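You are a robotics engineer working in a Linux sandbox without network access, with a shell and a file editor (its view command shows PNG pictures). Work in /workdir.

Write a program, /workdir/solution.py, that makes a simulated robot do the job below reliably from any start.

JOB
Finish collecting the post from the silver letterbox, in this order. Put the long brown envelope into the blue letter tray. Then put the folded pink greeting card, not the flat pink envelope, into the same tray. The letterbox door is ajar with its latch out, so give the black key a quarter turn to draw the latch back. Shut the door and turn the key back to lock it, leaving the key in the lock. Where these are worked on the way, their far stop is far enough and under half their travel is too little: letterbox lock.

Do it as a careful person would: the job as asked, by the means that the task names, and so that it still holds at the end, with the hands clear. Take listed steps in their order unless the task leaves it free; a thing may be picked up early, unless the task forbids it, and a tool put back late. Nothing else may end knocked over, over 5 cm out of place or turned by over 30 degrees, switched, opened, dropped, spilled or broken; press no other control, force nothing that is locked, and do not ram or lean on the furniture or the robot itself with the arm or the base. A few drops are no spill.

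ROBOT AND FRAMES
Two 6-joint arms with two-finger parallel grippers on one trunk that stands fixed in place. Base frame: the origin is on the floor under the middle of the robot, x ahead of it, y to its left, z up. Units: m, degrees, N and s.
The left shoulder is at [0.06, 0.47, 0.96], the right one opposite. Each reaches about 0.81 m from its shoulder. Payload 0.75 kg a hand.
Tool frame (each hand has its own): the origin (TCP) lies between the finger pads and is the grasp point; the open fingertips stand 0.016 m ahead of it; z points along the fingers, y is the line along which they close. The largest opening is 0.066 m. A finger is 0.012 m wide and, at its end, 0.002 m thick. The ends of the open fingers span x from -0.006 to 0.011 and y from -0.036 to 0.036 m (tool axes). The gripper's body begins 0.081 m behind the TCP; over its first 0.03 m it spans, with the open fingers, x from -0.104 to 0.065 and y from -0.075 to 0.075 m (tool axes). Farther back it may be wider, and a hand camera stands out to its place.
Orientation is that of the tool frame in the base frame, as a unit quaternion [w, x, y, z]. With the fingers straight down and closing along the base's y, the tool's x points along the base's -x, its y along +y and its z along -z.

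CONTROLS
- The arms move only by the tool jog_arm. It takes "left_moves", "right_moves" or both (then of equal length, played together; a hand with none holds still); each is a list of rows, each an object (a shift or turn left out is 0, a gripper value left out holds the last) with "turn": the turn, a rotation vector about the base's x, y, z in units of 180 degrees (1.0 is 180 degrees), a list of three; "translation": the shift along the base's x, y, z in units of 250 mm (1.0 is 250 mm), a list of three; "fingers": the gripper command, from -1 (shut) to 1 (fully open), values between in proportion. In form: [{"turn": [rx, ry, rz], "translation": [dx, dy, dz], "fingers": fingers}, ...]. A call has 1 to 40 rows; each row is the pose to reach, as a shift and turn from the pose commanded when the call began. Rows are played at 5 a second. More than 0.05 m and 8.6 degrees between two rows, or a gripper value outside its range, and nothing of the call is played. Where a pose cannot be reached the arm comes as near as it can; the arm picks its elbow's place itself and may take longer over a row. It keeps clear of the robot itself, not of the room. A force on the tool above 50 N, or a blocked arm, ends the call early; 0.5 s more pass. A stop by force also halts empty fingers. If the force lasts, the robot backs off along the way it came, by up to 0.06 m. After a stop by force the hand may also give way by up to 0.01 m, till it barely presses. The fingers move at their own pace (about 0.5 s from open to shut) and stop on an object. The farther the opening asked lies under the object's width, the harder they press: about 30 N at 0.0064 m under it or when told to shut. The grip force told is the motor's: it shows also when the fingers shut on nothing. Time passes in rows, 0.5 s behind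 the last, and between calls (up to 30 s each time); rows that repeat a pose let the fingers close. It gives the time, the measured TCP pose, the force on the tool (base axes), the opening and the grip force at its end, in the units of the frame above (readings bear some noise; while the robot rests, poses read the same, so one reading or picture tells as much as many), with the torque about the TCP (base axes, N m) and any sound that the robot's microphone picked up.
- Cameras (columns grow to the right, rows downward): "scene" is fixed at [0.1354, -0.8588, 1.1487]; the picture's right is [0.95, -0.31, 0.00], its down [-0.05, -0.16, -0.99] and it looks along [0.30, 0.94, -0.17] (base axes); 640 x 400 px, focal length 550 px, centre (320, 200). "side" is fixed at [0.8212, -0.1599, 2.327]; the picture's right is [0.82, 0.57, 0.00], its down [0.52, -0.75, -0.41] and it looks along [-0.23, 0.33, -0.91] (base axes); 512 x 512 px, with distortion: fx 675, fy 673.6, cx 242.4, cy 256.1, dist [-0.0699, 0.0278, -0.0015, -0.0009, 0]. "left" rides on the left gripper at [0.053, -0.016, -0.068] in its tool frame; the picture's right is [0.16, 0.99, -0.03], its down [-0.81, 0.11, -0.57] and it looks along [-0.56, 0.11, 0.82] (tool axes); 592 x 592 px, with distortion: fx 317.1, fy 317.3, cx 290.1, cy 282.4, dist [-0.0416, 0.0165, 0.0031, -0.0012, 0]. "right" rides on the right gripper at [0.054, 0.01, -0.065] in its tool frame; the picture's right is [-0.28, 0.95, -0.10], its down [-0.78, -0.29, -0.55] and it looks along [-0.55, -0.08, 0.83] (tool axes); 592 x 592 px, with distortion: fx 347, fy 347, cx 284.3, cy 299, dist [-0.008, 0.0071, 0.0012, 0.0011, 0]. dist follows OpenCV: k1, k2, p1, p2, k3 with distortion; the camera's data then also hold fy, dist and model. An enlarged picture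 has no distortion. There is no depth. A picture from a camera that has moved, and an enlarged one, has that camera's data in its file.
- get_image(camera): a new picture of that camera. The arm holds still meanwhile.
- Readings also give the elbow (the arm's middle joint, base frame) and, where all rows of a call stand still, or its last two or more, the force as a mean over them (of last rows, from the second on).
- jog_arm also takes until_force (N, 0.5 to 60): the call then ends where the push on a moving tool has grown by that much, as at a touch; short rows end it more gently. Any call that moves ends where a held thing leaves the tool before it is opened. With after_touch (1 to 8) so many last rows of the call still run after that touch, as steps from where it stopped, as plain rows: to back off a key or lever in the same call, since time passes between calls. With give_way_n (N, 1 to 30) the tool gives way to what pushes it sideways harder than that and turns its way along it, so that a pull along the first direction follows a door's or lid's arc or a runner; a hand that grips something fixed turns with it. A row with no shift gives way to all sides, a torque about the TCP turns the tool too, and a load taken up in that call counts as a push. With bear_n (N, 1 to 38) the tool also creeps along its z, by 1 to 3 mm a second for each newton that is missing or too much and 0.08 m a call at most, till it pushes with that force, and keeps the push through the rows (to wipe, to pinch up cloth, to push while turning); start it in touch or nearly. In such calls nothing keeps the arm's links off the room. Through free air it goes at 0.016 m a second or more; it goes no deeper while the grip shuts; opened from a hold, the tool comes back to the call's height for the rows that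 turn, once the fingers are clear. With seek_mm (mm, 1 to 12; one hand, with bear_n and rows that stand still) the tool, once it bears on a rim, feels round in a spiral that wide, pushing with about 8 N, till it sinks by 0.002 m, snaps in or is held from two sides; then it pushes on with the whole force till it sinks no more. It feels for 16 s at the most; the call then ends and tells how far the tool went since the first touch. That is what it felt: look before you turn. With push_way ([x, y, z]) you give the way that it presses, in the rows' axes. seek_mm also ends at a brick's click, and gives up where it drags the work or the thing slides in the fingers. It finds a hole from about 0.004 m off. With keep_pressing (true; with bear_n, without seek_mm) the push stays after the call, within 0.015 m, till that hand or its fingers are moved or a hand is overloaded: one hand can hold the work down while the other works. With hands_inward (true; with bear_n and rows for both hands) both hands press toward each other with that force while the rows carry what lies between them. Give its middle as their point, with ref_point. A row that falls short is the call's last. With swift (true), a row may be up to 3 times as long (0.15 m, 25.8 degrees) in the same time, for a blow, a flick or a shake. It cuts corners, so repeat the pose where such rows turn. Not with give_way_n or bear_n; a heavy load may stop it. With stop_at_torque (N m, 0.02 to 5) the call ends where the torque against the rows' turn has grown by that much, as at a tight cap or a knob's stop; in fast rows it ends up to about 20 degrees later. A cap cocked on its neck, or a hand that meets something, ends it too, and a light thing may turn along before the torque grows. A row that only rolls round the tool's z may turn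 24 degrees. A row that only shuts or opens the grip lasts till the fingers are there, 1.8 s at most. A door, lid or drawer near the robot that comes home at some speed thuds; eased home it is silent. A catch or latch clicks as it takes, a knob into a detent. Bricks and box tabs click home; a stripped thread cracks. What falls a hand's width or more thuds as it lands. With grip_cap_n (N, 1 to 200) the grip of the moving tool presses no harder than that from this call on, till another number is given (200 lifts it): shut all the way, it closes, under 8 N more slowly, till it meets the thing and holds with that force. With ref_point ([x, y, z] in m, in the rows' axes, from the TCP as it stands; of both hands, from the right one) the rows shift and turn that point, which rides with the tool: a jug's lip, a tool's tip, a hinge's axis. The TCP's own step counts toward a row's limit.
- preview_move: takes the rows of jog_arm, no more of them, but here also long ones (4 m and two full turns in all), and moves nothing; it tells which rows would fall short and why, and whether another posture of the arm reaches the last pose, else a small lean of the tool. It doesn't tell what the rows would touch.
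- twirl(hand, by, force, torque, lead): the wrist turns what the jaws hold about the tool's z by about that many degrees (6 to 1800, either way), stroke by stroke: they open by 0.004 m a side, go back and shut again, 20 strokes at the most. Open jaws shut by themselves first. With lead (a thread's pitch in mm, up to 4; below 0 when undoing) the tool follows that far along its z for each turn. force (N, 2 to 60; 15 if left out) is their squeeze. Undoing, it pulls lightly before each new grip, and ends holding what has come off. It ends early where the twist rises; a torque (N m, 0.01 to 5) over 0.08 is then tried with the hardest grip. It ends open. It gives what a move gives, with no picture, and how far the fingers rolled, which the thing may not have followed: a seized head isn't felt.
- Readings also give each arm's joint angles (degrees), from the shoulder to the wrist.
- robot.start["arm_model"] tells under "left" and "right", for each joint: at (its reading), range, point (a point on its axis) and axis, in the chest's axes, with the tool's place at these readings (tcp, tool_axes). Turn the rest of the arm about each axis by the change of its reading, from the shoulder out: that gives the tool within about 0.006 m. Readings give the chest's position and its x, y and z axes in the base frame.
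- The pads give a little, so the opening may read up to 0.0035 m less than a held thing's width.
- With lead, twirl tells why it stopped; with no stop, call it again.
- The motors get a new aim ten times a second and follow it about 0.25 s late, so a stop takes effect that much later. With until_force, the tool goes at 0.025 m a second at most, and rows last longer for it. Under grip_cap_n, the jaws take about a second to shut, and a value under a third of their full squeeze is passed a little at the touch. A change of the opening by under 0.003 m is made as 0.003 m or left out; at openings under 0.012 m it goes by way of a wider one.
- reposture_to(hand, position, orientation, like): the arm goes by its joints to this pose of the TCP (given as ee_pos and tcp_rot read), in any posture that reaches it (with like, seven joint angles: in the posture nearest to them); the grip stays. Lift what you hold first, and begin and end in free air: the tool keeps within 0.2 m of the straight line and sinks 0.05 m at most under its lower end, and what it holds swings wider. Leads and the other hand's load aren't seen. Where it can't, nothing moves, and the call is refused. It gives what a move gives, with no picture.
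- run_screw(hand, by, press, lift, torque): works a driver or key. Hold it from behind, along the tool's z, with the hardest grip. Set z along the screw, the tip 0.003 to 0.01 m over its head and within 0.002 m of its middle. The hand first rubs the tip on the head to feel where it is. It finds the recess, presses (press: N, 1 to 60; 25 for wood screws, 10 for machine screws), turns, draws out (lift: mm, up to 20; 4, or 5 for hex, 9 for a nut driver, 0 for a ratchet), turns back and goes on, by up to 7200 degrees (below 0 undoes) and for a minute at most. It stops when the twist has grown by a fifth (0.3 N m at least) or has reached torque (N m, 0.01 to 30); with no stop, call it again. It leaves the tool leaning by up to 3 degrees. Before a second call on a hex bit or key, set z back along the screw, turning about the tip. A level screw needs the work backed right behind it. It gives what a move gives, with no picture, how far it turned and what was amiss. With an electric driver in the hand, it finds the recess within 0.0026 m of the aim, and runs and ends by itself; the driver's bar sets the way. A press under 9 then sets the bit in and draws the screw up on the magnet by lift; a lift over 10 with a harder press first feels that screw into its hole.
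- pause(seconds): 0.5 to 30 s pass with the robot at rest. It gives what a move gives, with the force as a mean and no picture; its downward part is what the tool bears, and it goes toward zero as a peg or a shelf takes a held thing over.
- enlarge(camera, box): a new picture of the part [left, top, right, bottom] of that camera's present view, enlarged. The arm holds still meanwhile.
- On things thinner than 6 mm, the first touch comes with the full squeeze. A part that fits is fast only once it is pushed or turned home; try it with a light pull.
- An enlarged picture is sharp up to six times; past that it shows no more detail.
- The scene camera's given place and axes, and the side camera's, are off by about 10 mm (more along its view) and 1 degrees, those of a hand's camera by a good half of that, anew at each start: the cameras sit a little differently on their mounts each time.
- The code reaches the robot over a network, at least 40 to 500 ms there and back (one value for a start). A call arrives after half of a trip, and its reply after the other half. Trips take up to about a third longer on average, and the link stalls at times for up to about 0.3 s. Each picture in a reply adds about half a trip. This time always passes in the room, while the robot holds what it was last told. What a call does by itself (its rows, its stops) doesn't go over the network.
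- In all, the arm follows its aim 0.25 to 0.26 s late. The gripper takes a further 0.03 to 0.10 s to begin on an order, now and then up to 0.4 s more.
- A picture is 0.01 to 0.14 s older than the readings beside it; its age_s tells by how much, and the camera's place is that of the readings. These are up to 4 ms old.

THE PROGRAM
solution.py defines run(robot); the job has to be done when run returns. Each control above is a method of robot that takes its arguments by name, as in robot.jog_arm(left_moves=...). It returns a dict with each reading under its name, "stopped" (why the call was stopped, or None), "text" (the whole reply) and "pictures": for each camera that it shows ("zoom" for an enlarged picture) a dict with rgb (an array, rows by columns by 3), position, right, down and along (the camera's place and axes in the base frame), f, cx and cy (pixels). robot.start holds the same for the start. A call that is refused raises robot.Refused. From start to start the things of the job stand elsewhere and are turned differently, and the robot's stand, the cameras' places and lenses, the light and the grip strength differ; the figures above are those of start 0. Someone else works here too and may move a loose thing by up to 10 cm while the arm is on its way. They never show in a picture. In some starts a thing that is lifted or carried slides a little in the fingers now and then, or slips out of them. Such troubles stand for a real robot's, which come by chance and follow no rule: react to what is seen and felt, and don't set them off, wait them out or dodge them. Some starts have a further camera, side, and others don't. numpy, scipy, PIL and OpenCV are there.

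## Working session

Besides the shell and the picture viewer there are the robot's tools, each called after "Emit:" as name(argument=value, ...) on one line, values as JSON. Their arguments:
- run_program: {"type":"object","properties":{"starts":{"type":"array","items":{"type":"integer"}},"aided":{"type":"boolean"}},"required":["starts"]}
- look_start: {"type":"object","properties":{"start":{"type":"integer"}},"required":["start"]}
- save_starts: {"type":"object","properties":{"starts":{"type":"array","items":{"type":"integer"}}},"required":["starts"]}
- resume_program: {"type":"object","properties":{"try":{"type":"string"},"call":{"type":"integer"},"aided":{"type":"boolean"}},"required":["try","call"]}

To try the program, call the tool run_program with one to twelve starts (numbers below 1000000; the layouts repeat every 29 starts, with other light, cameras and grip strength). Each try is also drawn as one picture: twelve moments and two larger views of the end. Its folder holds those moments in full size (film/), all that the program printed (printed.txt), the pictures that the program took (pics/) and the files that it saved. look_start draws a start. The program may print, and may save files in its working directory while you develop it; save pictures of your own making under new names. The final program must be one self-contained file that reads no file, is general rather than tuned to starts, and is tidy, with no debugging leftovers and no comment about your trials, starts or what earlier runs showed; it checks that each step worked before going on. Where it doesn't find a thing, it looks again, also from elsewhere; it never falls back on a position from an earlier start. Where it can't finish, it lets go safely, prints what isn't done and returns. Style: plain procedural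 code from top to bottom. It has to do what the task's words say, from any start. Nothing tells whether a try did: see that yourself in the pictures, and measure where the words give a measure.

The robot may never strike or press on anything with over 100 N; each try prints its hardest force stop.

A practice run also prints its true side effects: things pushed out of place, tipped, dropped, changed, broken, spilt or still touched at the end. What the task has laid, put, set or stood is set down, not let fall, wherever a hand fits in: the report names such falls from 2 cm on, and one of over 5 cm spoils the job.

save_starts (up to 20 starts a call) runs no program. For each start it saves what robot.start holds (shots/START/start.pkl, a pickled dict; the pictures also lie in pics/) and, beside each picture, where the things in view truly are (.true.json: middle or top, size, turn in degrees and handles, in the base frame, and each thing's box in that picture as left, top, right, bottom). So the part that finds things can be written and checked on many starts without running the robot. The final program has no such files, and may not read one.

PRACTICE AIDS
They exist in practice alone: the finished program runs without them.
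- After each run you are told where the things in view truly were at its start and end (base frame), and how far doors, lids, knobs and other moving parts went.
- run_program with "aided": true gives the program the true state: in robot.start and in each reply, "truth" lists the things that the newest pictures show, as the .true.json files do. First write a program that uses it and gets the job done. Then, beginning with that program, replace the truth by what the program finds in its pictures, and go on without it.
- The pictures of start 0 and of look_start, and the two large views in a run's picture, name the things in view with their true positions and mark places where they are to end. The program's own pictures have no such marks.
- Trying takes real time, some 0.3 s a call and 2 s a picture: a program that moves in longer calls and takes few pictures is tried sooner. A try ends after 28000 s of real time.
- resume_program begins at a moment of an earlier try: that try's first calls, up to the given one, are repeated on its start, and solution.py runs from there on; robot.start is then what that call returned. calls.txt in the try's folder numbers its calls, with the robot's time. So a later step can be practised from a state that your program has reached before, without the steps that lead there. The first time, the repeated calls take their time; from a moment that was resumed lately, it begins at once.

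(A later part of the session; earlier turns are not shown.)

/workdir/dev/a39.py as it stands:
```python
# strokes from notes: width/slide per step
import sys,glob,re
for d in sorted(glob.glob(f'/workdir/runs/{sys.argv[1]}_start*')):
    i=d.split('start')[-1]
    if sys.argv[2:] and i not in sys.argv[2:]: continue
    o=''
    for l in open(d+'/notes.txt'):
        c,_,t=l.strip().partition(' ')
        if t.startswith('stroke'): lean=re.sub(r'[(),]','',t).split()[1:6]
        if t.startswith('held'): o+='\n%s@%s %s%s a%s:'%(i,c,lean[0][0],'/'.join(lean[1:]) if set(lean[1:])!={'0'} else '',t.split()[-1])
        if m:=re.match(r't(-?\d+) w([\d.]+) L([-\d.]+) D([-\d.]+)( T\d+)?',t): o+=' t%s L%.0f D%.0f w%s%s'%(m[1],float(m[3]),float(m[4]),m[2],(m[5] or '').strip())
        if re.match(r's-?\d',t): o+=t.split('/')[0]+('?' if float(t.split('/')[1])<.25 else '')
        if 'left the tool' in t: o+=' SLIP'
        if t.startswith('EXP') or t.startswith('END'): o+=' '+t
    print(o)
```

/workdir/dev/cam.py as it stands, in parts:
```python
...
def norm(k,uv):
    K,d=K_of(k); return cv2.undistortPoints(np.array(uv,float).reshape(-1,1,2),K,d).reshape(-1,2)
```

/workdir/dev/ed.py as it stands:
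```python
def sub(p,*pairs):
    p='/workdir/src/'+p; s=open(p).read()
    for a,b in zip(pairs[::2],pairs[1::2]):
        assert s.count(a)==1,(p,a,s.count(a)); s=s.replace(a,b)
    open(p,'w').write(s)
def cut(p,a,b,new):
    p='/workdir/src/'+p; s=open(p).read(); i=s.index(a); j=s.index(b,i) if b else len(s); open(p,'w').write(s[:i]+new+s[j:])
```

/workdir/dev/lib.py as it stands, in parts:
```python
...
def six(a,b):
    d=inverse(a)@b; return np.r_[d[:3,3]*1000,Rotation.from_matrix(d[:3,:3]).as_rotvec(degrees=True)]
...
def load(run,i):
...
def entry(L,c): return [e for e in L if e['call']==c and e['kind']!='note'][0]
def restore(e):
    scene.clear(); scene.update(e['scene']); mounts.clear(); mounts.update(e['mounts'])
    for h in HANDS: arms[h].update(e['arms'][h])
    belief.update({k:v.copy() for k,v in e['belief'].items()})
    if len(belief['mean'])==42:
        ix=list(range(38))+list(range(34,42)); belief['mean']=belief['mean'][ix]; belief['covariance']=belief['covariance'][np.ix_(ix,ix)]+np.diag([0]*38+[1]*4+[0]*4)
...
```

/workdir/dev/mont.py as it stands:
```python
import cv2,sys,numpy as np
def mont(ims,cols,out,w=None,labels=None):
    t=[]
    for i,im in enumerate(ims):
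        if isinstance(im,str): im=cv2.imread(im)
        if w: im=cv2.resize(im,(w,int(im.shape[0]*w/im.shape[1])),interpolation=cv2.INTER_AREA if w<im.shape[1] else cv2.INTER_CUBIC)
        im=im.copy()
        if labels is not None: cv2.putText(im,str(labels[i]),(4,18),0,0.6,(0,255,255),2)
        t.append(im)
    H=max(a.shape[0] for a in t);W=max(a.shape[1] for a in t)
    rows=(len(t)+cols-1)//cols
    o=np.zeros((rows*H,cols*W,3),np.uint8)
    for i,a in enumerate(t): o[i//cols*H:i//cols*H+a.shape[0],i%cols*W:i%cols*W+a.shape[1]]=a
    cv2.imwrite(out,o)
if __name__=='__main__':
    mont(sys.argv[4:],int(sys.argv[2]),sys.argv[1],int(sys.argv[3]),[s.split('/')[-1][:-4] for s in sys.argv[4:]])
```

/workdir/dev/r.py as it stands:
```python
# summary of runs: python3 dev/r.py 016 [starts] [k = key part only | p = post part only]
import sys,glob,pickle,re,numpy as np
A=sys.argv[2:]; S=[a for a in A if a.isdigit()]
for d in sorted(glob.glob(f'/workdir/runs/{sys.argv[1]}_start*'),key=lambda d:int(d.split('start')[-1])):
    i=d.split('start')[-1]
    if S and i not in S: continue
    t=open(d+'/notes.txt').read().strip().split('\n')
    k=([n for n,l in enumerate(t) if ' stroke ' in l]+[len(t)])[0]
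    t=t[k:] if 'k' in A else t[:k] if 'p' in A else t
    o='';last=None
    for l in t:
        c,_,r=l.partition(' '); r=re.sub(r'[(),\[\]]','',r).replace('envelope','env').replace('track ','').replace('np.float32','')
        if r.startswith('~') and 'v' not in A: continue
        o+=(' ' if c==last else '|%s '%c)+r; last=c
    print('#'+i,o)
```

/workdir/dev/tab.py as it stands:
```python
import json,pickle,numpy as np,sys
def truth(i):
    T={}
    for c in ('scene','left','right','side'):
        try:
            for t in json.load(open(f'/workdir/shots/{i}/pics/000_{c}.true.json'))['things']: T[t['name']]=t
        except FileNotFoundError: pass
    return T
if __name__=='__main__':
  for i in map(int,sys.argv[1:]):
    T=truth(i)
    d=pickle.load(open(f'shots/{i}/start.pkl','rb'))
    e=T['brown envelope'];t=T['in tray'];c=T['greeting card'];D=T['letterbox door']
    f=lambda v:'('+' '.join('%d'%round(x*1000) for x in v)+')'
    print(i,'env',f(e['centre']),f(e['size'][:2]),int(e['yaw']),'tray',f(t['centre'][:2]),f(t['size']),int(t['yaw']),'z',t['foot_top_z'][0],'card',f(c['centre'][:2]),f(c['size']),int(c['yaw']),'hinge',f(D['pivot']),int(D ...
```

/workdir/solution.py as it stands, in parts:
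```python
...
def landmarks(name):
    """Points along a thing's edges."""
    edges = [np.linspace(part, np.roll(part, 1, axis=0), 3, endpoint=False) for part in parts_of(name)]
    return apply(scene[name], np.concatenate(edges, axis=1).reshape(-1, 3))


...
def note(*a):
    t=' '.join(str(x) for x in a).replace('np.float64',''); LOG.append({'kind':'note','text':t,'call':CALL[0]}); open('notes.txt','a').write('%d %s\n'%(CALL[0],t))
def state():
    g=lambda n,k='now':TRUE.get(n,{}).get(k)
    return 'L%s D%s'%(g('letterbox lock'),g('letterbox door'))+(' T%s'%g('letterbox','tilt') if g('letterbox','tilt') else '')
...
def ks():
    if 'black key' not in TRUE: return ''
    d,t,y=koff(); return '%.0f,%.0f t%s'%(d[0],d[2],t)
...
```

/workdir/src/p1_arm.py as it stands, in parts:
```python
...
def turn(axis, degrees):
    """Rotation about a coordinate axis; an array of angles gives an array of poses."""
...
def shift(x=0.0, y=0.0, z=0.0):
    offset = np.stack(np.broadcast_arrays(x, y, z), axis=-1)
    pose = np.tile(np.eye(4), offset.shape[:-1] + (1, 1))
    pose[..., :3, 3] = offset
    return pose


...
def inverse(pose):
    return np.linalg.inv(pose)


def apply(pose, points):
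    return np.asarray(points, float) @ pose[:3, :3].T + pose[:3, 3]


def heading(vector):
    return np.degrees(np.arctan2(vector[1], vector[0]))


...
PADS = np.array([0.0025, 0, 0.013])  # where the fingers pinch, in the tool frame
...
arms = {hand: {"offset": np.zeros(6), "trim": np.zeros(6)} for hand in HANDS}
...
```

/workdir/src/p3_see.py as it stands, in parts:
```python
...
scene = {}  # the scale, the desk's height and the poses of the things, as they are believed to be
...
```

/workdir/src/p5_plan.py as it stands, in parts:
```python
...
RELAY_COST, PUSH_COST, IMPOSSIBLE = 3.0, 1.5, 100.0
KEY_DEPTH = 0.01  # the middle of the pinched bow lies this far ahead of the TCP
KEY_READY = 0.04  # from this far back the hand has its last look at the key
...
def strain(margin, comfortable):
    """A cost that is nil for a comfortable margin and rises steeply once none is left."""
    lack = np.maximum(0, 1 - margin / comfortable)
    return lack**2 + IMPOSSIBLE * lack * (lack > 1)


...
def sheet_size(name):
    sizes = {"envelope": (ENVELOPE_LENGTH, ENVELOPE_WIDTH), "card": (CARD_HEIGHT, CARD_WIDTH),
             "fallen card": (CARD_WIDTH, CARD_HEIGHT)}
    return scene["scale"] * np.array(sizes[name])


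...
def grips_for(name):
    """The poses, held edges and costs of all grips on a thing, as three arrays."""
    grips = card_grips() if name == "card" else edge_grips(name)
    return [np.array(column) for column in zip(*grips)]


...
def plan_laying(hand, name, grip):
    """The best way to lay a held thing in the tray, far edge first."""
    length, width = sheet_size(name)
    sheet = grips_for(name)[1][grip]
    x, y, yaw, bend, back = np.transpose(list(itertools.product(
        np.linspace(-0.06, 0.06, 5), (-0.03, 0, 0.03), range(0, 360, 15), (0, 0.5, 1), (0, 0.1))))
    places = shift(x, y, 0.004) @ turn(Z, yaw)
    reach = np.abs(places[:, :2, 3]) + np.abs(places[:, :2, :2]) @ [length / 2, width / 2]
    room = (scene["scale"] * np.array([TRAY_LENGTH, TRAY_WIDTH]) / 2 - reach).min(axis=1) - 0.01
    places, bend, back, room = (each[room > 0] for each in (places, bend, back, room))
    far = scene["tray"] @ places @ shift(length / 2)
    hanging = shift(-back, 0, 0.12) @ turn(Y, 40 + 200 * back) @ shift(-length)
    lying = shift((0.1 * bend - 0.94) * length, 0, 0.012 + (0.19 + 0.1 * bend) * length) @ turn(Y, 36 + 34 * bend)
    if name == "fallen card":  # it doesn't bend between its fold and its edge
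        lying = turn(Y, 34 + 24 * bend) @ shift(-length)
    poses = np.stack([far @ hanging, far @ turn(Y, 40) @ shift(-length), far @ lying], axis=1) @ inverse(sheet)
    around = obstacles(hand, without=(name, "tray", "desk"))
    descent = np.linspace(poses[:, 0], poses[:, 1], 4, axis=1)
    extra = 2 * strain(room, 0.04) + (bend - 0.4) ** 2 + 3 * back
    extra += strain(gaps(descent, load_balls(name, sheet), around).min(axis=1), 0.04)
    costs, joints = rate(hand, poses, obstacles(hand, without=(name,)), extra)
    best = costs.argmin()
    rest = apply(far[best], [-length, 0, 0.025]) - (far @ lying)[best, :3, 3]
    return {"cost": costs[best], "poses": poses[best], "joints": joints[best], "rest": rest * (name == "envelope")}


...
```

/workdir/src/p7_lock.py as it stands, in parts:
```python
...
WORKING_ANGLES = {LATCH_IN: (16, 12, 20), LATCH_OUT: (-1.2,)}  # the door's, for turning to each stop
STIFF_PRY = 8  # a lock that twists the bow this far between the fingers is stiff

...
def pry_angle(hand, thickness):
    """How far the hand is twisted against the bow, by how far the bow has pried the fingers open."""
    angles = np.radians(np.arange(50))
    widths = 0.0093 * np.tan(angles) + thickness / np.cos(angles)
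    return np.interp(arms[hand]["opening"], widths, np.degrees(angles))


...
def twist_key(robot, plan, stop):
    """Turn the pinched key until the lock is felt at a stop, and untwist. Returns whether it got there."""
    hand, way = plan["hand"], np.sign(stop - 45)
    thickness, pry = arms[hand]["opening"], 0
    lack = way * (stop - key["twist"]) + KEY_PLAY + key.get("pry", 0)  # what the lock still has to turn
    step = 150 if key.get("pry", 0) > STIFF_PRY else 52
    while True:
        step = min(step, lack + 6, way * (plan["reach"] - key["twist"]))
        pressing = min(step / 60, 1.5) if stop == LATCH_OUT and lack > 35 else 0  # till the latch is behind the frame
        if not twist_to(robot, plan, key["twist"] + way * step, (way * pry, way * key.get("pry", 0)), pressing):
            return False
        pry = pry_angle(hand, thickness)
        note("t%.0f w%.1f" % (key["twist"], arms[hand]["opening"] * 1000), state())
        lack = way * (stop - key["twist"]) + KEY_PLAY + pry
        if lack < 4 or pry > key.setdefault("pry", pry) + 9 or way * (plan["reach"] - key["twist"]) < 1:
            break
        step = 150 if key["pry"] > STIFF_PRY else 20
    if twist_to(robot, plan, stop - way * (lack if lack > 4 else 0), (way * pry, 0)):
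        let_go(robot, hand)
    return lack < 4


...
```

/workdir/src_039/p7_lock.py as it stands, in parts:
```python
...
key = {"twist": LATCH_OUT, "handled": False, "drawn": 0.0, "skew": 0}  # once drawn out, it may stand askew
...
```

View /workdir/runs/048_start304/film.png

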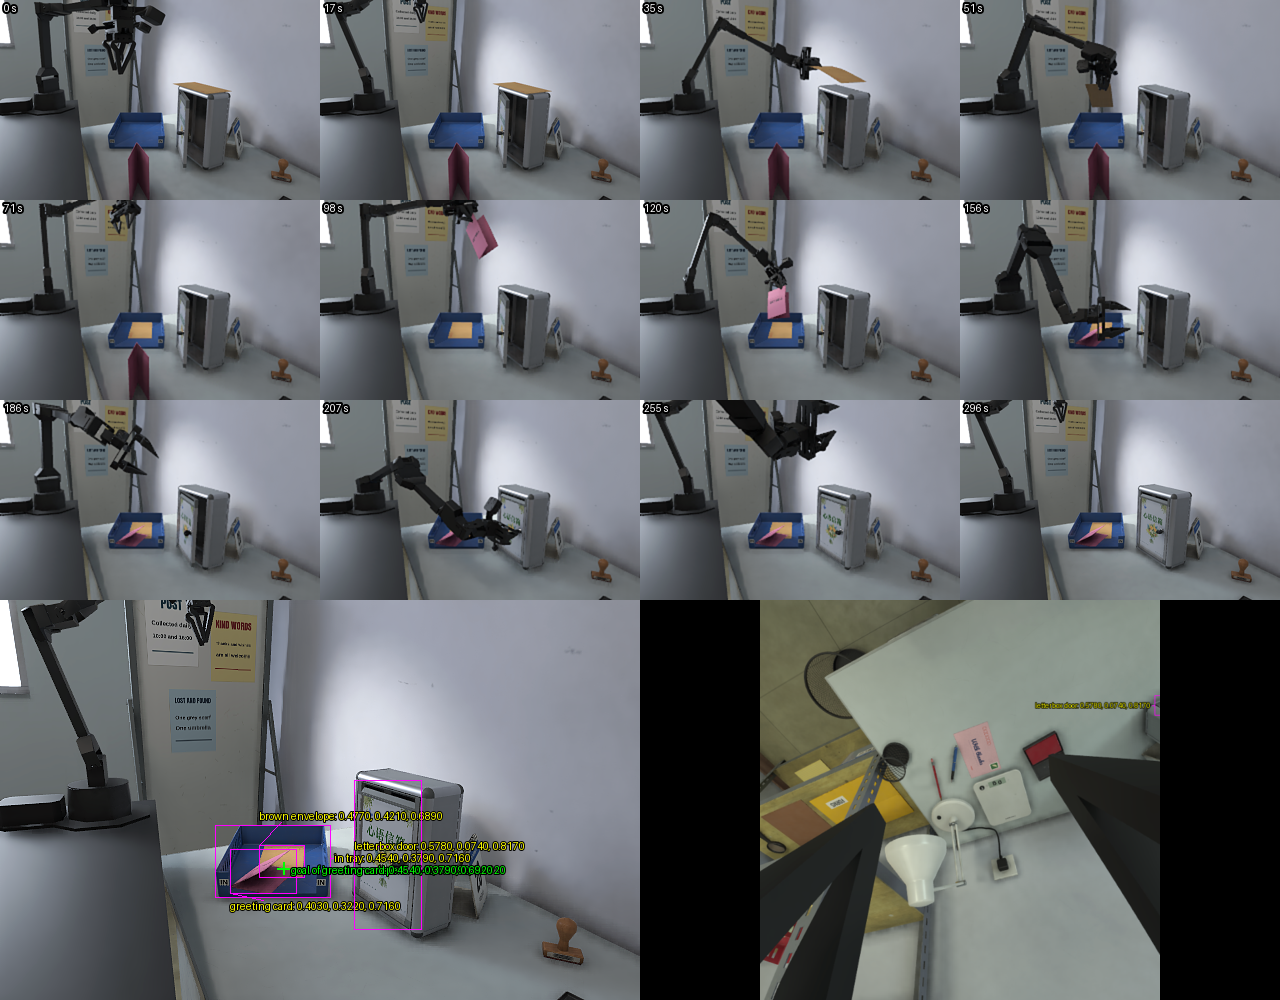

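```bash
cd /workdir; cp -r src src_049; python3 dev/a39.py 048 | sed 's/ D[-0-9]*//g'; python3 dev/a39.py 049 | sed 's/ D[-0-9]*//g'; cat dev/lib.py | head -60
```

```text
300@65 l a0.0: t52 L28 w4.6 t72 L48 w4.6 t92 L69 w4.6 t112 L88 w4.6s1
300@86 l a0.0: t35 L59 w4.6 t15 L38 w4.6 t-5 L18 w4.6 t-25 L-0 w4.6s0 END None L0.0.0 -3,-1 t2

301@71 l6/6/0/0 a0.0: t52 L21 w5.6 t121 L90 w6.0s0
301@90 l-12/-12/0/0 a0.0: t-31 L6 w7.2s5 END None L3.2.1 -2,0 t4

303@78 l a0.0: t49 L21 w5.3 t69 L41 w5.3 t89 L61 w5.3 t109 L80 w5.7 t122 L90 w6.1s0
303@101 r-6/-6/0/0 a0.0: t41 L73 w6.1 t21 L52 w6.1 t1 L32 w6.1 t-19 L14 w6.5 t-34 L-0 w6.5s0 END None L0.0.0 -2,-1 t2

304@62 l a0.0: t52 L35 w4.4 t72 L56 w4.6 t92 L75 w4.6 t112 L90 w4.9s-3
304@82 l-12/-12/0/0 a0.0: t38 L53 w4.4 t18 L34 w4.6 t-2 L14 w4.6 t-7 L9 w4.6s1
304@108 r12/12/0/0 a0.0: t-23 L-0 w5.1s1 END None L0.1.1 -3,0 t2

305@90 r a0.0: t55 L45 w4.0 t75 L66 w4.0 t95 L85 w4.0 t113 L90 w4.3s3
305@109 r a0.0: t38 L48 w4.0 t18 L28 w4.0 t-2 L8 w4.0 t-22 L-0 w4.3s1 END None L0.0.1 -2,0 t2

306@71 l a0.0: t52 L41 w4.2 t72 L60 w4.2 t92 L80 w4.2 t112 L90 w4.5s-0
306@95 l a0.0: t35 L47 w4.2 t15 L27 w4.2 t-5 L7 w4.2 t-23 L-0 w4.5s1 END None L0.1.0 -1,0 t2

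307@55 l a0.0: t52 L43 w4.8 t72 L63 w4.8 t92 L83 w4.8 t112 L90 w5.2s-2
307@76 l a0.0: t35 L42 w4.8 t15 L23 w4.8 t-5 L4 w4.8 t-23 L-0 w5.2s-1 END None L0.0.0 -2,0 t2

308@60 l a0.0: t52 L40 w4.7 t72 L59 w4.7 t92 L79 w4.7 t112 L90 w5.0s-2
308@81 l-6/-6/0/0 a0.0: t38 L50 w4.7 t18 L29 w4.7 t-2 L9 w4.7 t-22 L-0 w5.0s2 END None L0.0.1 -2,0 t2

309@61 l a0.0: t52 L36 w4.2 t72 L56 w4.2 t92 L76 w4.2 t112 L90 w4.6s-4
309@89 r0/0/3/3 a0.0: t41 L57 w4.4 t21 L37 w4.4 t1 L16 w4.4T1 t-19 L-0 w4.6T1s2 END None L0.0.2 -3,0 t2

310@65 l6/6/0/0 a0.0: t52 L35 w4.6 t72 L54 w4.6 t92 L75 w4.6 t112 L90 w4.6s-1
310@83 l-6/-6/0/0 a0.0: t38 L55 w4.6 t18 L35 w4.6 t-2 L14 w4.6 t-22 L-0 w4.6s2 END None L0.0.2 -2,0 t2

311@86 r a0.0: t55 L23 w5.6 t122 L90 w5.9s-1
311@102 r a0.0: t-32 L1 w5.9s-1 END None L0.1.2 -3,0 t2

312@66 r a0.0: t55 L45 w4.6 t75 L65 w4.6 t95 L85 w4.6 t113 L90 w5.3s2
312@84 r a0.0: t41 L51 w4.6 t21 L30 w4.6 t1 L11 w4.6 t-19 L-0 w5.1s1 END None L0.0.0 -2,-1 t2

313@56 l a0.0: t52 L42 w4.8 t72 L62 w4.8 t92 L82 w4.8 t112 L90 w5.3s-3
313@74 l a0.0: t35 L45 w4.8 t15 L26 w4.8 t-5 L5 w4.8 t-23 L-0 w5.3s1 END None L0.0.0 -2,0 t2

314@87 r a0.0: t52 L40 w4.2 t72 L60 w4.2 t92 L80 w4.2 t112 L90 w4.5s3
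314@105 r a0.0: t38 L50 w4.2 t18 L30 w4.2 t-2 L10 w4.2 t-22 L-0 w4.5s-2 END None L0.7.2 -2,0 t2

315@78 r a0.0: t55 L40 w4.1 t75 L61 w4.1 t95 L80 w4.1 t113 L90 w4.4s1
315@97 r a0.0: t41 L56 w4.1 t21 L36 w4.1 t1 L16 w4.1 t-19 L-0 w4.1s4 END None L0.0.2 -3,-1 t2

316@80 r a0.0: t55 L25 w5.3T1 t75 L45 w5.3 t95 L65 w5.3 t115 L85 w5.5s0
316@100 r a0.0: t38 L68 w5.2 t18 L49 w5.5 t-2 L28 w5.5 t-22 L9 w5.5s3 END None L7.4.1 -3,0 t8

317@76 l6/6/0/0 a0.0: t52 L21 w6.2 t124 L90 w6.8s-2
317@93 l a0.0: t-34 L-0 w6.8s1 END None L0.0.0 -1,0 t2

318@79 r12/12/0/0 a0.0: t55 L41 w4.6 t75 L62 w4.6 t95 L81 w4.6 t113 L90 w5.3s-1
318@100 r-6/-6/0/0 a0.0: t41 L54 w4.6 t21 L35 w4.8 t1 L15 w4.6 t-19 L-0 w4.8s-0 END None L0.0.0 -2,0 t2
import glob,pickle,sys,time
sys.path.insert(0,'/workdir/dev')
from mont import mont
from tab import truth
for _f in sorted(glob.glob('/workdir/src/p*.py')): exec(compile(open(_f).read(),_f,'exec'))
np.set_printoptions(precision=1,suppress=True,linewidth=200)
def start(i): return pickle.load(open(f'/workdir/shots/{i}/start.pkl','rb'))
def true_door(T):
    s=T['in tray']['size'][1]/0.3305; D=T['letterbox door']
    yaw=heading(np.array(D['pivot'])-D['handles'][0])-heading(DOOR_HINGE-KEY_BOW)
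    return shift(*D['handles'][0])@turn(Z,yaw)@shift(*(-KEY_BOW*s))
def six(a,b):
    d=inverse(a)@b; return np.r_[d[:3,3]*1000,Rotation.from_matrix(d[:3,:3]).as_rotvec(degrees=True)]
def true_world(i):
    T=truth(i%29); s=T['in tray']['size'][1]/0.3305; W={}
    door=true_door(T); byaw=heading(door[:3,0])+25
    e=T['brown envelope']; W['envelope']=shift(*e['centre'])@turn(Z,byaw+wrap(e['yaw']+90-byaw,180))
    desk=T['in tray']['centre'][2]-T['in tray']['size'][2]/2
    t=T['in tray']; W['tray']=shift(*t['centre'][:2],desk)@turn(Z,t['yaw']-90)
    c=T['greeting card']; W['card']=shift(*c['centre'][:2],desk)@turn(Z,c['yaw'])@shift(-0.0036*s,-0.0139*s)@turn(Z,15.5)
    W['door']=door
    return W,s,desk
def survey_views(i,run='014'):
    S=pickle.load(open(f'/workdir/runs/{run}_start{i}/survey.pkl','rb')); V=[]
    for h in HANDS: mounts[h]=np.eye(4)
    take_readings(S['start'])
    for h in HANDS: V.append(make_view(S['start']['pictures'][h],h))
    for c,p,a in S['views']:
        for h in HANDS: arms[h].update(a[h])
        V.append(make_view(p,c))
    return V
def draw(im,v,pose,parts,col):
    for c in cv2.findContours(silhouette(v,pose,parts).astype(np.uint8),cv2.RETR_LIST,1)[0]: cv2.polylines(im,[c],True,col)
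def bgr(v): return np.ascontiguousarray(v['rgb'][...,::-1])
def set_true(i):
    W,s,desk=true_world(i); scene.update(W,scale=s,desk=desk)
    scene['box']=W['door']@shift(*DOOR_HINGE*s)@turn(Z,25)@shift(*-BOX_HINGE*s); return s
def note(*a): print(*a)
def load(run,i):
    d=f'/workdir/runs/{run}_start{i}'; L=pickle.load(open(d+'/log.pkl','rb'))
    F=[f for f in sorted(glob.glob(d+'/pics/*.png')) if '/000_' not in f]
    for e,f in zip([e for e in L if e['kind'] in('get_image','enlarge')],F): e['file']=f
    if 'casts' not in L[0]:
        for c in L[0]['pictures']:
            G=sorted(glob.glob(d+f'/pics/*_{c}.png'))[:3 if c in HANDS else 2]
            calibrate_colours([{'camera':c,'smooth':cv2.GaussianBlur(np.float32(cv2.imread(g)[...,::-1]),(0,0),0.9)} for g in G])
    else: casts.update([e for e in L if 'casts' in e][-1]['casts'])
    T={}
    for e in L:
        T=dict(T,**e.get('truth',{})); e['all']=T
    return L
def entry(L,c): return [e for e in L if e['call']==c and e['kind']!='note'][0]
def restore(e):
    scene.clear(); scene.update(e['scene']); mounts.clear(); mounts.update(e['mounts'])
    for h in HANDS: arms[h].update(e['arms'][h])
    belief.update({k:v.copy() for k,v in e['belief'].items()})
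    if len(belief['mean'])==42:
        ix=list(range(38))+list(range(34,42)); belief['mean']=belief['mean'][ix]; belief['covariance']=belief['covariance'][np.ix_(ix,ix)]+np.diag([0]*38+[1]*4+[0]*4)
def view_of(e):
    restore(e); (c,p),=e['pictures'].items()
```

```bash
cd /workdir && python3 - <<'E'
import sys; sys.path.insert(0,'dev')
from ed import *
sub('p7_lock.py','''    angles = np.radians(np.arange(50))
    widths = 0.0093 * np.tan(angles) + thickness / np.cos(angles)
    return np.interp(arms[hand]["opening"], widths, np.degrees(angles))
''','''    return np.interp(arms[hand]["opening"] - thickness, (0, 0.001, 0.003, 0.007, 0.012), (0, 13, 19, 32, 44))
''','STIFF_PRY = 8 ','STIFF_PRY = 14 ',
'pry > key.setdefault("pry", pry) + 9','pry > max(key.setdefault("pry", pry) + 7, STIFF_PRY)')
E
cat > dev/a46.py <<'E'
# where card and envelope ended in the tray: python3 dev/a46.py RUN...
from lib import *
for run in sys.argv[1:]:
  for d in sorted(glob.glob(f'/workdir/runs/{run}_start*')):
    i=int(d.split('start')[-1]); L=load(run,i); T=L[-1]['all']; s=T['in tray']['size'][1]/0.3305
    t=T['in tray']; tray=shift(*t['centre'][:2],t['centre'][2]-t['size'][2]/2)@turn(Z,t['yaw']-90)
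    o='%d'%i
    sinks=[e['call'] for e in L if e['kind']=='note' and e['text'].startswith('sink')]
    for c,n in zip((sinks[0],sinks[-1]),('brown envelope','greeting card')):
        e=entry(L,c); h=list(e['args'])[0].split('_')[0]; P=e['arms'][h]['pose']; pad=apply(inverse(tray)@P,PADS); hd=heading((inverse(tray)@P)[:3,2])
        f=apply(inverse(tray),T[n]['centre']); hold=apply(inverse(tray),e['all'][n]['centre'])
        R=turn(Z,hd)[:3,:3]
        o+=' | hd%4.0f pad%s held%s end%s d%s t%s'%(hd,*[(1000*x).round().astype(int) for x in (pad,hold[:2],f,((f-hold)@R)[:2])],T[n].get('tilt'))
    print(' '.join(o.split()).replace('[ ','['), 'tray err',six(tray,e['scene']['tray'])[[0,1,2]].round())
print(T['greeting card'])
E
python3 dev/a46.py 048 049
```

```text
300 | hd-152 pad[95 3 301] held[6 3] end[-45 1 4] d[47 -22] t0 | hd-126 pad[59 13 251] held[-14 0] end[-56 -5 30] d[29 -31] t90 tray err [-0. -3.  4.]
301 | hd 19 pad[-50 19 260] held[-15 33] end[40 17 4] d[47 -33] t0 | hd -3 pad[-39 13 238] held[-18 2] end[3 3 32] d[21 2] t90 tray err [-2. -3.  5.]
303 | hd-161 pad[46 3 262] held[9 -7] end[-12 -3 4] d[18 -11] t0 | hd 180 pad[-35 -23 240] held[-44 19] end[-60 33 32] d[16 -15] t90 tray err [-4. -4.  5.]
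304 | hd-161 pad[48 7 262] held[3 6] end[-47 6 4] d[48 -17] t0 | hd 24 pad[30 16 240] held[45 -11] end[71 -27 31] d[18 -26] t90 tray err [-0. -3.  4.]
305 | hd 19 pad[-39 -2 254] held[-6 6] end[27 1 5] d[30 -15] t0 | hd 15 pad[8 -15 238] held[13 8] end[38 23 30] d[29 8] t90 tray err [3. 0. 7.]
306 | hd-160 pad[38 -39 262] held[-8 -29] end[-48 -25 4] d[36 -18] t0 | hd-166 pad[68 13 256] held[2 -9] end[-15 -17 31] d[19 3] t90 tray err [ -9. -15.   2.]
307 | hd-143 pad[42 -3 272] held[2 -26] end[-1 -30 5] d[5 1] t0 | hd 174 pad[9 -12 256] held[20 13] end[3 32 35] d[19 -18] t90 tray err [-7.  8.  8.]
308 | hd 38 pad[-44 -12 272] held[-8 -3] end[29 -8 4] d[26 -27] t0 | hd 43 pad[51 3 255] held[76 -8] end[77 -14 34] d[-4 -5] t90 tray err [30. 20.  8.]
309 | hd-161 pad[44 10 262] held[1 -1] end[-49 0 4] d[47 -18] t0 | hd-162 pad[-4 18 241] held[-16 -1] end[-41 2 31] d[23 -10] t90 tray err [-6. -2.  3.]
310 | hd 43 pad[-81 -28 310] held[-14 -5] end[16 0 4] d[25 -17] t0 | hd 90 pad[-75 8 244] held[-52 16] end[-41 31 32] d[16 -11] t90 tray err [4. 5. 7.]
311 | hd 51 pad[-33 -33 254] held[-5 -2] end[38 3 4] d[31 -30] t0 | hd -1 pad[40 12 233] held[35 -16] end[59 -24 30] d[24 -8] t90 tray err [ 7. -4.  4.]
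312 | hd-144 pad[36 6 272] held[-28 3] end[-38 7 5] d[6 -9] t0 | hd 165 pad[-26 22 253] held[-50 7] end[-89 7 35] d[37 11] t90 tray err [1. 0. 6.]
313 | hd 22 pad[-61 -5 273] held[-14 10] end[25 -9 5] d[30 -32] t0 | hd 20 pad[0 0 255] held[48 19] end[45 15 35] d[-4 -2] t90 tray err [-5. -3.  3.]
314 | hd 36 pad[-36 -17 253] held[-9 -4] end[36 -7 4] d[34 -29] t0 | hd 8 pad[-5 -8 186] held[37 -2] end[25 0 31] d[-12 4] t90 tray err [ 8. -3.  8.]
315 | hd-176 pad[49 -5 257] held[-1 -5] end[-13 -2 5] d[12 -4] t0 | hd-180 pad[30 19 235] held[15 -1] end[-2 -9 31] d[17 8] t90 tray err [5. 2. 6.]
316 | hd-157 pad[53 1 253] held[4 -5] end[-37 6 4] d[34 -26] t0 | hd-179 pad[-33 17 239] held[-47 1] end[-81 -5 30] d[34 5] t90 tray err [0. 1. 7.]
317 | hd-160 pad[52 39 263] held[12 27] end[-9 31 5] d[19 -11] t0 | hd -90 pad[-38 57 258] held[-71 0] end[-82 -31 32] d[32 -10] t90 tray err [4. 1. 7.]
318 | hd 114 pad[54 -68 268] held[15 -27] end[-47 -5 4] d[45 48] t0 | hd 24 pad[33 21 248] held[31 -15] end[64 -35 34] d[21 -31] t90 tray err [ 2. -2.  1.]
{'name': 'greeting card', 'centre': [0.618, 0.151, 0.779], 'size': [0.11, 0.059, 0.155], 'yaw': -45.0, 'tilt': 90, 'foot_top_z': [0.749, 0.809], 'handles': [[0.662, 0.205, 0.78]]}
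```

```bash
cd /workdir && cat > dev/a47.py <<'E'
# planned vs final place in the tray: python3 dev/a47.py RUN...
from lib import *
for run in sys.argv[1:]:
  for d in sorted(glob.glob(f'/workdir/runs/{run}_start*')):
    i=int(d.split('start')[-1]); L=load(run,i); T=L[-1]['all']
    t=T['in tray']; tray=shift(*t['centre'][:2],t['centre'][2]-t['size'][2]/2)@turn(Z,t['yaw']-90)
    o='%d'%i; R={}
    for e in L:
        if e['kind']=='note' and e['text'].startswith('pick'): w=e['text'].split(); name,hand,grip=' '.join(w[1:-3]),w[-3],int(w[-2])
        if e['kind']=='note' and e['text'].startswith('lay '): c=e['call']
        if e['kind']=='note' and e['text'].startswith('sink'): R[name]=hand,grip,c
    for name,(hand,grip,c) in R.items():
        restore(entry(L,c+1)); p=plan_laying(hand,name,grip); l=sheet_size(name)[0]
        place=inverse(scene['tray'])@p['poses'][1]@grips_for(name)[1][grip]@shift(l)@turn(Y,-40)@shift(-l/2)
        f=apply(inverse(tray),T['brown envelope' if name=='envelope' else 'greeting card']['centre'])
        o+=' | g%d c%.1f plan%s hd%.0f end%s d%s'%(grip,p['cost'],(1000*place[:2,3]).round().astype(int),heading(place[:,0]),(1000*f[:2]).round().astype(int),(1000*apply(inverse(place),f)[:2]).round().astype(int))
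    print(' '.join(o.split()).replace('[ ','['))
E
OMP_NUM_THREADS=1 python3 dev/a47.py 048 049
```

```text
300 | g19 c1.5 plan[0 0] hd180 end[-45 1] d[45 -1] | g37 c0.5 plan[0 0] hd180 end[-56 -5] d[56 5]
301 | g18 c1.3 plan[0 30] hd-0 end[40 17] d[40 -13] | g13 c0.4 plan[-30 0] hd30 end[3 3] d[30 -14]
303 | g19 c0.2 plan[0 0] hd180 end[-12 -3] d[12 3] | g6 c0.0 plan[-30 0] hd180 end[-60 33] d[30 -33]
304 | g18 c0.1 plan[0 0] hd180 end[-47 6] d[47 -6] | g0 c0.0 plan[30 0] hd-0 end[71 -27] d[41 -27]
305 | g19 c0.7 plan[0 0] hd-0 end[27 1] d[27 1] | g31 c0.3 plan[0 0] hd15 end[38 23] d[43 12]
306 | g19 c1.8 plan[0 -30] hd180 end[-48 -25] d[48 -5] | g31 c0.8 plan[30 0] hd-165 end[-15 -17] d[48 5]
307 | g54 c0.4 plan[0 -30] hd180 end[-1 -30] d[1 0] | g5 c0.5 plan[30 0] hd150 end[3 32] d[40 -14]
308 | g20 c0.5 plan[0 0] hd-0 end[29 -8] d[29 -8] | g42 c0.2 plan[30 0] hd-30 end[77 -14] d[48 11]
309 | g19 c0.2 plan[0 0] hd180 end[-49 0] d[49 0] | g36 c0.0 plan[0 0] hd165 end[-41 2] d[40 9]
310 | g18 c2.9 plan[0 0] hd15 end[16 0] d[15 -4] | g6 c1.4 plan[-60 0] hd90 end[-41 31] d[31 -19]
311 | g21 c1.3 plan[0 0] hd15 end[38 3] d[37 -7] | g6 c0.0 plan[30 0] hd0 end[59 -24] d[29 -24]
312 | g24 c2.3 plan[-30 0] hd150 end[-38 7] d[11 -2] | g30 c0.1 plan[-30 0] hd165 end[-89 7] d[59 9]
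313 | g54 c0.5 plan[0 0] hd-15 end[25 -9] d[27 -2] | g18 c0.0 plan[30 0] hd90 end[45 15] d[15 -15]
314 | g21 c0.6 plan[0 0] hd0 end[36 -7] d[36 -7] | g77 c3.0 plan[30 0] hd75 end[25 0] d[-1 5]
315 | g53 c0.5 plan[0 0] hd165 end[-13 -2] d[12 6] | g30 c0.1 plan[30 0] hd180 end[-2 -9] d[32 9]
316 | g20 c0.6 plan[0 0] hd165 end[-37 6] d[37 4] | g30 c0.0 plan[-30 0] hd180 end[-81 -5] d[51 5]
317 | g18 c2.3 plan[0 30] hd180 end[-9 31] d[9 -1] | g7 c1.4 plan[-60 0] hd-90 end[-82 -31] d[31 -22]
318 | g9 c3.5 plan[0 -30] hd180 end[-47 -5] d[47 -25] | g4 c0.0 plan[30 0] hd-0 end[64 -35] d[34 -35]
```

```bash
cd /workdir && cat dev/a17.py; OMP_NUM_THREADS=1 python3 dev/a17.py > tmp/before.txt; python3 - <<'E'
import sys; sys.path.insert(0,'dev')
from ed import *
sub('p5_plan.py','''    far = scene["tray"] @ places @ shift(length / 2)
''','''    far = scene["tray"] @ places @ shift(length / 2 - SLIDES[name])
''','''    extra = 2 * strain(room, 0.04) + (bend - 0.4) ** 2 + 3 * back
''','''    extra = 2 * strain(room, 0.04) + 0.5 * strain(room, 0.08) + (bend - 0.4) ** 2 + 3 * back
''','''KEY_DEPTH = ''','''SLIDES = {"envelope": 0.015, "card": 0.035, "fallen card": 0.0}  # a bent sheet slides on as it is let go
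KEY_DEPTH = ''')
E
OMP_NUM_THREADS=1 python3 dev/a17.py > tmp/after.txt; paste -d'\n' tmp/before.txt tmp/after.txt | cut -c1-150
```

```text
from lib import *
from multiprocessing import Pool
def one(i):
    scene.clear(); s=set_true(i); out=[]
    for n in ('envelope','card'):
        p=plan_picking(n); l=plan_laying(p['hand'],n,p['grip']); o='%4.1f %s%2d'%(p['cost'],p['hand'][0],p['grip'])
        r=plan_relay(p['hand'],n,p['grip']) if l['cost']>RELAY_COST+1 else l
        if r['cost']<l['cost']-1: o+=' relay %.1f (%.0f)'%(r['cost'],l['cost'])
        else:
            t=l['poses'][2]; o+=' lay %.1f h%.0f p%.0f f%.0f a%.0f'%(l['cost'],1000*(apply(t,PADS)[2]-scene['desk']),np.degrees(-np.arcsin(t[2,2])),1000*gaps(t,FINGER_BALLS,obstacles(p['hand'],without=(n,))),1000*arm_gaps(p['hand'],l['joints'][2],obstacles(p['hand'],without=(n,))))
        out.append('%-34s|'%o); scene.pop(n)
    return '%2d '%i+' '.join(out)
if __name__=='__main__':
    print('\n'.join(Pool(2).map(one,list(map(int,sys.argv[1:])) or range(29))))
 0  1.8 l19 lay 1.3 h67 p65 f47 a45  |  1.0 l36 lay 0.9 h61 p59 f37 a42  |
 0  2.0 l18 lay 1.5 h67 p65 f39 a41  |  1.0 l36 lay 1.0 h61 p59 f37 a42  |
 1  2.9 l22 lay 1.2 h72 p42 f51 a27  |  3.1 r 6 relay 3.1 (215)          |
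 1  3.1 l22 lay 1.4 h72 p42 f36 a26  |  3.4 r 1 lay 2.9 h71 p21 f-11 a18 |
 2  3.0 l16 lay 2.5 h58 p53 f32 a47  |  1.0 l31 lay 1.0 h61 p53 f37 a29  |
 2  3.0 l18 lay 2.6 h58 p50 f32 a56  |  1.0 l31 lay 1.0 h55 p70 f36 a38  |
 3  1.0 l18 lay 0.5 h72 p65 f52 a50  |  0.2 l30 lay 0.1 h66 p53 f41 a49  |
 3  1.2 l18 lay 0.8 h72 p65 f45 a44  |  0.2 l30 lay 0.1 h66 p53 f41 a46  |
 4  0.7 l19 lay 0.4 h68 p65 f48 a45  |  3.0 r31 relay 3.0 (249)          |
 4  0.9 l19 lay 0.6 h68 p65 f40 a39  |  3.2 r31 relay 3.2 (250)          |
 5  0.7 l18 lay 0.3 h58 p50 f32 a58  |  3.0 r31 relay 3.0 (258)          |
 5  0.9 l18 lay 0.5 h58 p50 f32 a56  |  3.1 r31 relay 3.1 (258)          |
 6  5.4 r24 lay 3.9 h68 p28 f19 a10  |  0.6 r 6 lay 0.6 h62 p53 f38 a39  |
 6  4.6 r26 lay 3.9 h68 p14 f-7 a15  |  0.8 r 6 lay 0.8 h62 p53 f38 a38  |
 7  0.6 l19 lay 0.2 h56 p50 f30 a38  |  0.9 l 0 lay 0.0 h58 p36 f34 a52  |
 7  0.7 l19 lay 0.3 h56 p50 f30 a38  |  1.0 l 0 lay 0.1 h58 p36 f34 a46  |
 8  0.8 l21 lay 0.6 h65 p54 f46 a36  |  3.0 r 6 relay 3.0 (263)          |
 8  1.0 l18 lay 0.6 h65 p65 f37 a40  |  3.2 r 7 relay 3.2 (264)          |
 9  0.6 l19 lay 0.2 h56 p50 f30 a38  |  3.0 r 7 relay 3.0 (269)          |
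 9  0.9 l19 lay 0.5 h65 p65 f45 a49  |  3.1 r 6 relay 3.1 (268)          |
10  2.0 l19 lay 1.6 h56 p50 f30 a38  |  0.6 l37 lay 0.5 h58 p59 f35 a40  |
10  2.1 l19 lay 1.7 h56 p50 f30 a38  |  0.7 l37 lay 0.6 h58 p59 f35 a40  |
11  1.5 l18 lay 1.1 h67 p65 f47 a47  |  0.5 l13 lay 0.4 h61 p59 f37 a40  |
11  2.0 l18 lay 1.6 h67 p65 f39 a41  |  0.6 l 7 lay 0.6 h61 p53 f37 a42  |
12  0.5 l19 lay 0.2 h56 p50 f30 a38  |  3.2 r31 relay 3.1 (270)          |
12  0.7 l19 lay 0.3 h56 p50 f30 a38  |  3.2 r31 relay 3.2 (270)          |
13  0.5 l19 lay 0.2 h58 p50 f32 a37  |  3.0 r30 relay 3.0 (250)          |
13  0.6 l19 lay 0.3 h58 p50 f32 a37  |  3.1 r30 relay 3.1 (250)          |
14  0.4 l18 lay 0.1 h58 p50 f32 a43  |  0.5 l 0 lay 0.0 h61 p36 f37 a50  |
14  0.6 l18 lay 0.2 h58 p50 f32 a42  |  0.5 l25 lay 0.0 h61 p36 f37 a49  |
15  1.0 l19 lay 0.6 h65 p65 f46 a44  |  3.2 r 6 relay 3.2 (270)          |
15  1.2 l19 lay 0.8 h65 p65 f37 a38  |  3.4 r 6 relay 3.4 (269)          |
16  2.6 l17 lay 2.0 h58 p53 f32 a60  |  0.7 l31 lay 0.7 h60 p53 f37 a41  |
16  2.5 l17 lay 1.9 h58 p53 f32 a59  |  0.8 l31 lay 0.8 h60 p53 f37 a48  |
17  0.5 l20 lay 0.4 h63 p44 f36 a37  |  1.5 l 4 lay 0.0 h67 p36 f42 a47  |
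17  0.6 l20 lay 0.5 h63 p44 f36 a41  |  1.8 l 4 lay 0.2 h67 p36 f42 a39  |
18  0.6 l20 lay 0.5 h72 p54 f52 a39  |  0.6 l19 lay 0.1 h66 p49 f42 a45  |
18  0.8 l20 lay 0.6 h72 p54 f45 a39  |  0.7 l19 lay 0.2 h66 p49 f42 a46  |
19  0.6 l19 lay 0.2 h58 p50 f32 a37  |  2.0 l44 lay 0.4 h61 p49 f37 a49  |
19  0.7 l19 lay 0.3 h58 p50 f32 a37  |  2.1 l44 lay 0.4 h61 p49 f37 a40  |
20  3.2 l18 lay 2.7 h68 p65 f48 a53  |  1.4 l 6 lay 1.4 h62 p53 f38 a44  |
20  3.1 l18 lay 2.7 h68 p65 f47 a46  |  1.6 l 6 lay 1.6 h62 p53 f38 a42  |
21  1.4 l21 lay 1.2 h64 p54 f45 a34  |  3.0 r 7 relay 3.0 (268)          |
21  1.6 l20 lay 1.3 h64 p54 f35 a35  |  3.3 r 7 relay 3.3 (268)          |
22  2.8 r24 lay 2.2 h63 p24 f36 a24  |  0.1 r30 lay 0.1 h67 p53 f43 a51  |
22  3.3 r24 lay 2.7 h63 p24 f36 a30  |  0.2 r30 lay 0.2 h67 p53 f43 a45  |
23  0.7 l20 lay 0.5 h74 p54 f54 a45  |  0.6 l42 lay 0.0 h68 p49 f44 a61  |
23  0.9 l20 lay 0.8 h74 p54 f48 a41  |  0.8 l42 lay 0.2 h68 p49 f44 a41  |
24  0.8 l21 lay 0.6 h65 p54 f46 a36  |  3.1 r 6 relay 3.1 (264)          |
24  1.1 l20 lay 0.7 h65 p54 f36 a36  |  3.3 r 6 relay 3.3 (264)          |
25  1.2 l19 lay 0.5 h56 p50 f30 a38  |  3.0 r31 relay 3.0 (270)          |
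25  1.3 l19 lay 0.6 h56 p50 f30 a38  |  3.1 r31 relay 3.1 (270)          |
26  1.1 l20 lay 0.6 h57 p44 f31 a33  |  3.7 r37 lay 3.0 h65 p45 f37 a18  |
26  1.4 l20 lay 0.9 h57 p44 f31 a37  |  2.9 r31 lay 2.8 h65 p36 f-5 a20  |
27  2.6 l16 lay 2.0 h57 p53 f31 a43  |  1.4 l 7 lay 1.4 h60 p53 f36 a28  |
27  3.1 l14 lay 2.5 h66 p65 f38 a38  |  1.6 l 7 lay 1.6 h60 p53 f36 a27  |
28 20.0 r32 relay 12.3 (363)         |  2.5 l 4 lay 0.0 h67 p36 f42 a47  |
28 20.1 r32 relay 12.4 (362)         |  2.9 l 4 lay 0.4 h67 p36 f42 a57  |
```

```bash
cd /workdir && python3 - <<'E'
import sys; sys.path.insert(0,'dev')
from ed import *
sub('p5_plan.py','''shift(length / 2 - SLIDES[name])
''','''shift(length / 2)
    off_centre = np.linalg.norm((places @ shift(SLIDE))[:, :2, 3], axis=1)
''',''' + 0.5 * strain(room, 0.08) +''',''' + (off_centre / 0.11) ** 2 +''',
'''SLIDES = {"envelope": 0.015, "card": 0.035, "fallen card": 0.0}  # a bent sheet slides on as it is let go''','''SLIDE = 0.035  # a bent sheet slides on about this far as it is let go''')
E
OMP_NUM_THREADS=1 python3 dev/a17.py > tmp/after.txt; awk '$1==1||$1==6||$1==26||$1==22||$1==27||$1==28||$1==2||$1==20' tmp/after.txt; grep -c 'f-' tmp/after.txt; python3 dev/r.py 049 318 p | cut -c1-1800
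```

```text
 1  3.1 l22 lay 1.4 h72 p42 f51 a27  |  3.2 r 6 relay 3.2 (215)          |
 2  3.1 l16 lay 2.6 h58 p53 f32 a47  |  1.1 l31 lay 1.1 h61 p53 f37 a46  |
 6  5.5 r24 lay 4.1 h68 p28 f36 a13  |  0.7 r 6 lay 0.7 h62 p53 f38 a39  |
20  3.3 l18 lay 2.8 h68 p65 f48 a53  |  1.5 l 6 lay 1.5 h62 p53 f38 a44  |
22  2.9 r24 lay 2.3 h63 p24 f36 a24  |  0.1 r30 lay 0.1 h67 p53 f43 a51  |
26  1.2 l20 lay 0.7 h57 p44 f31 a33  |  3.1 r31 relay 3.0 (9)            |
27  2.8 l16 lay 2.2 h57 p53 f31 a43  |  1.7 l 7 lay 1.7 h60 p53 f34 a28  |
28 20.1 r32 relay 12.4 (363)         |  2.8 l 4 lay 0.3 h67 p36 f42 a37  |
0
#318 |5 mount 0.98|10 mount 1.0|12 group 'e' 'le' 0.97 'e' 'sc' 0.97 'e' 'si' 0.96 'e' 'ri' 0.78 chi3 chi6 chi1 group 'c' 'sc' 0.94 'c' 'ri' 0.92 'c' 'si' 0.87 'c' 'le' 0.75 'c' 'ri' 0.61 chi2 chi1 chi4 group 't' 'sc' 0.99 't' 'si' 0.97 't' 'ri' 0.96 't' 'le' 0.92 't' 'le' 0.92 chi3 chi6 chi2 chi6 chi6 survey 1.086 0.742 pick env right 66 23.4|14 env 0.99 0.99 3 2 2 1 0 0 chi2|16 env 0.78 0.52 2 2 1 0 0 0 chi0|21 shows 7966 lay 361.6|31 group 'e' 'si' 0.99 'e' 'sc' 0.99 'e' 'ri' 0.93 chi1 chi3 chi2 pick env left 9 4.8|34 env 0.99 0.99 6 0 -2 0 0 0 chi1|36 env 0.99 0.71 0 -1 -1 -1 0 1 chi1|41 shows 3183 lay 3.5|44 tray 0.64 0.24 0 2 3 0 0 0 chi1|45 sink 0|49 tray 0.79 0.75 -2 2 2 0 0 0 chi2 in tray 0.21 1.0 pick card left 4 2.1|51 card 0.9 0.9 -5 -1 10 1 0 1 chi5|53 card 0.94 0.78 -3 -2 4 1 1 0 chi3|58 shows 3964 lay 0.0|61 tray 0.32 0.08 0 1 1 0 0 0 look tray 0.12 -35 10 0 0 0 89|63 tray 0.94 0.94 14 9 -5 1 0 0 chi16 lay 0.0|65 tray 0.75 0.25 -14 -5 13 0 0 0 chi3|66 sink 7|70 tray 0.74 0.7 1 3 0 0 -1 -1 chi3 in tray 0.18 1.0
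```

```bash
cd /workdir && cat > dev/f.sh <<'E'
# final build: no notes, no wrapper
cd /workdir; cat src/p*.py | grep -v '^ *note(' > solution.py; python3 -c "import solution"; grep -n 'note(\|six(\|state(\|ks(' solution.py | grep -v 'landmarks(\|def nudge'; awk 'length>120{print FILENAME": "FNR": "length}' solution.py; wc -l solution.py
E
sh dev/f.sh
```

```text
solution.py: 862: 123
solution.py: 976: 122
solution.py: 1159: 126
solution.py: 1168: 124
solution.py: 1169: 124
solution.py: 1330: 123
1675 solution.py
```

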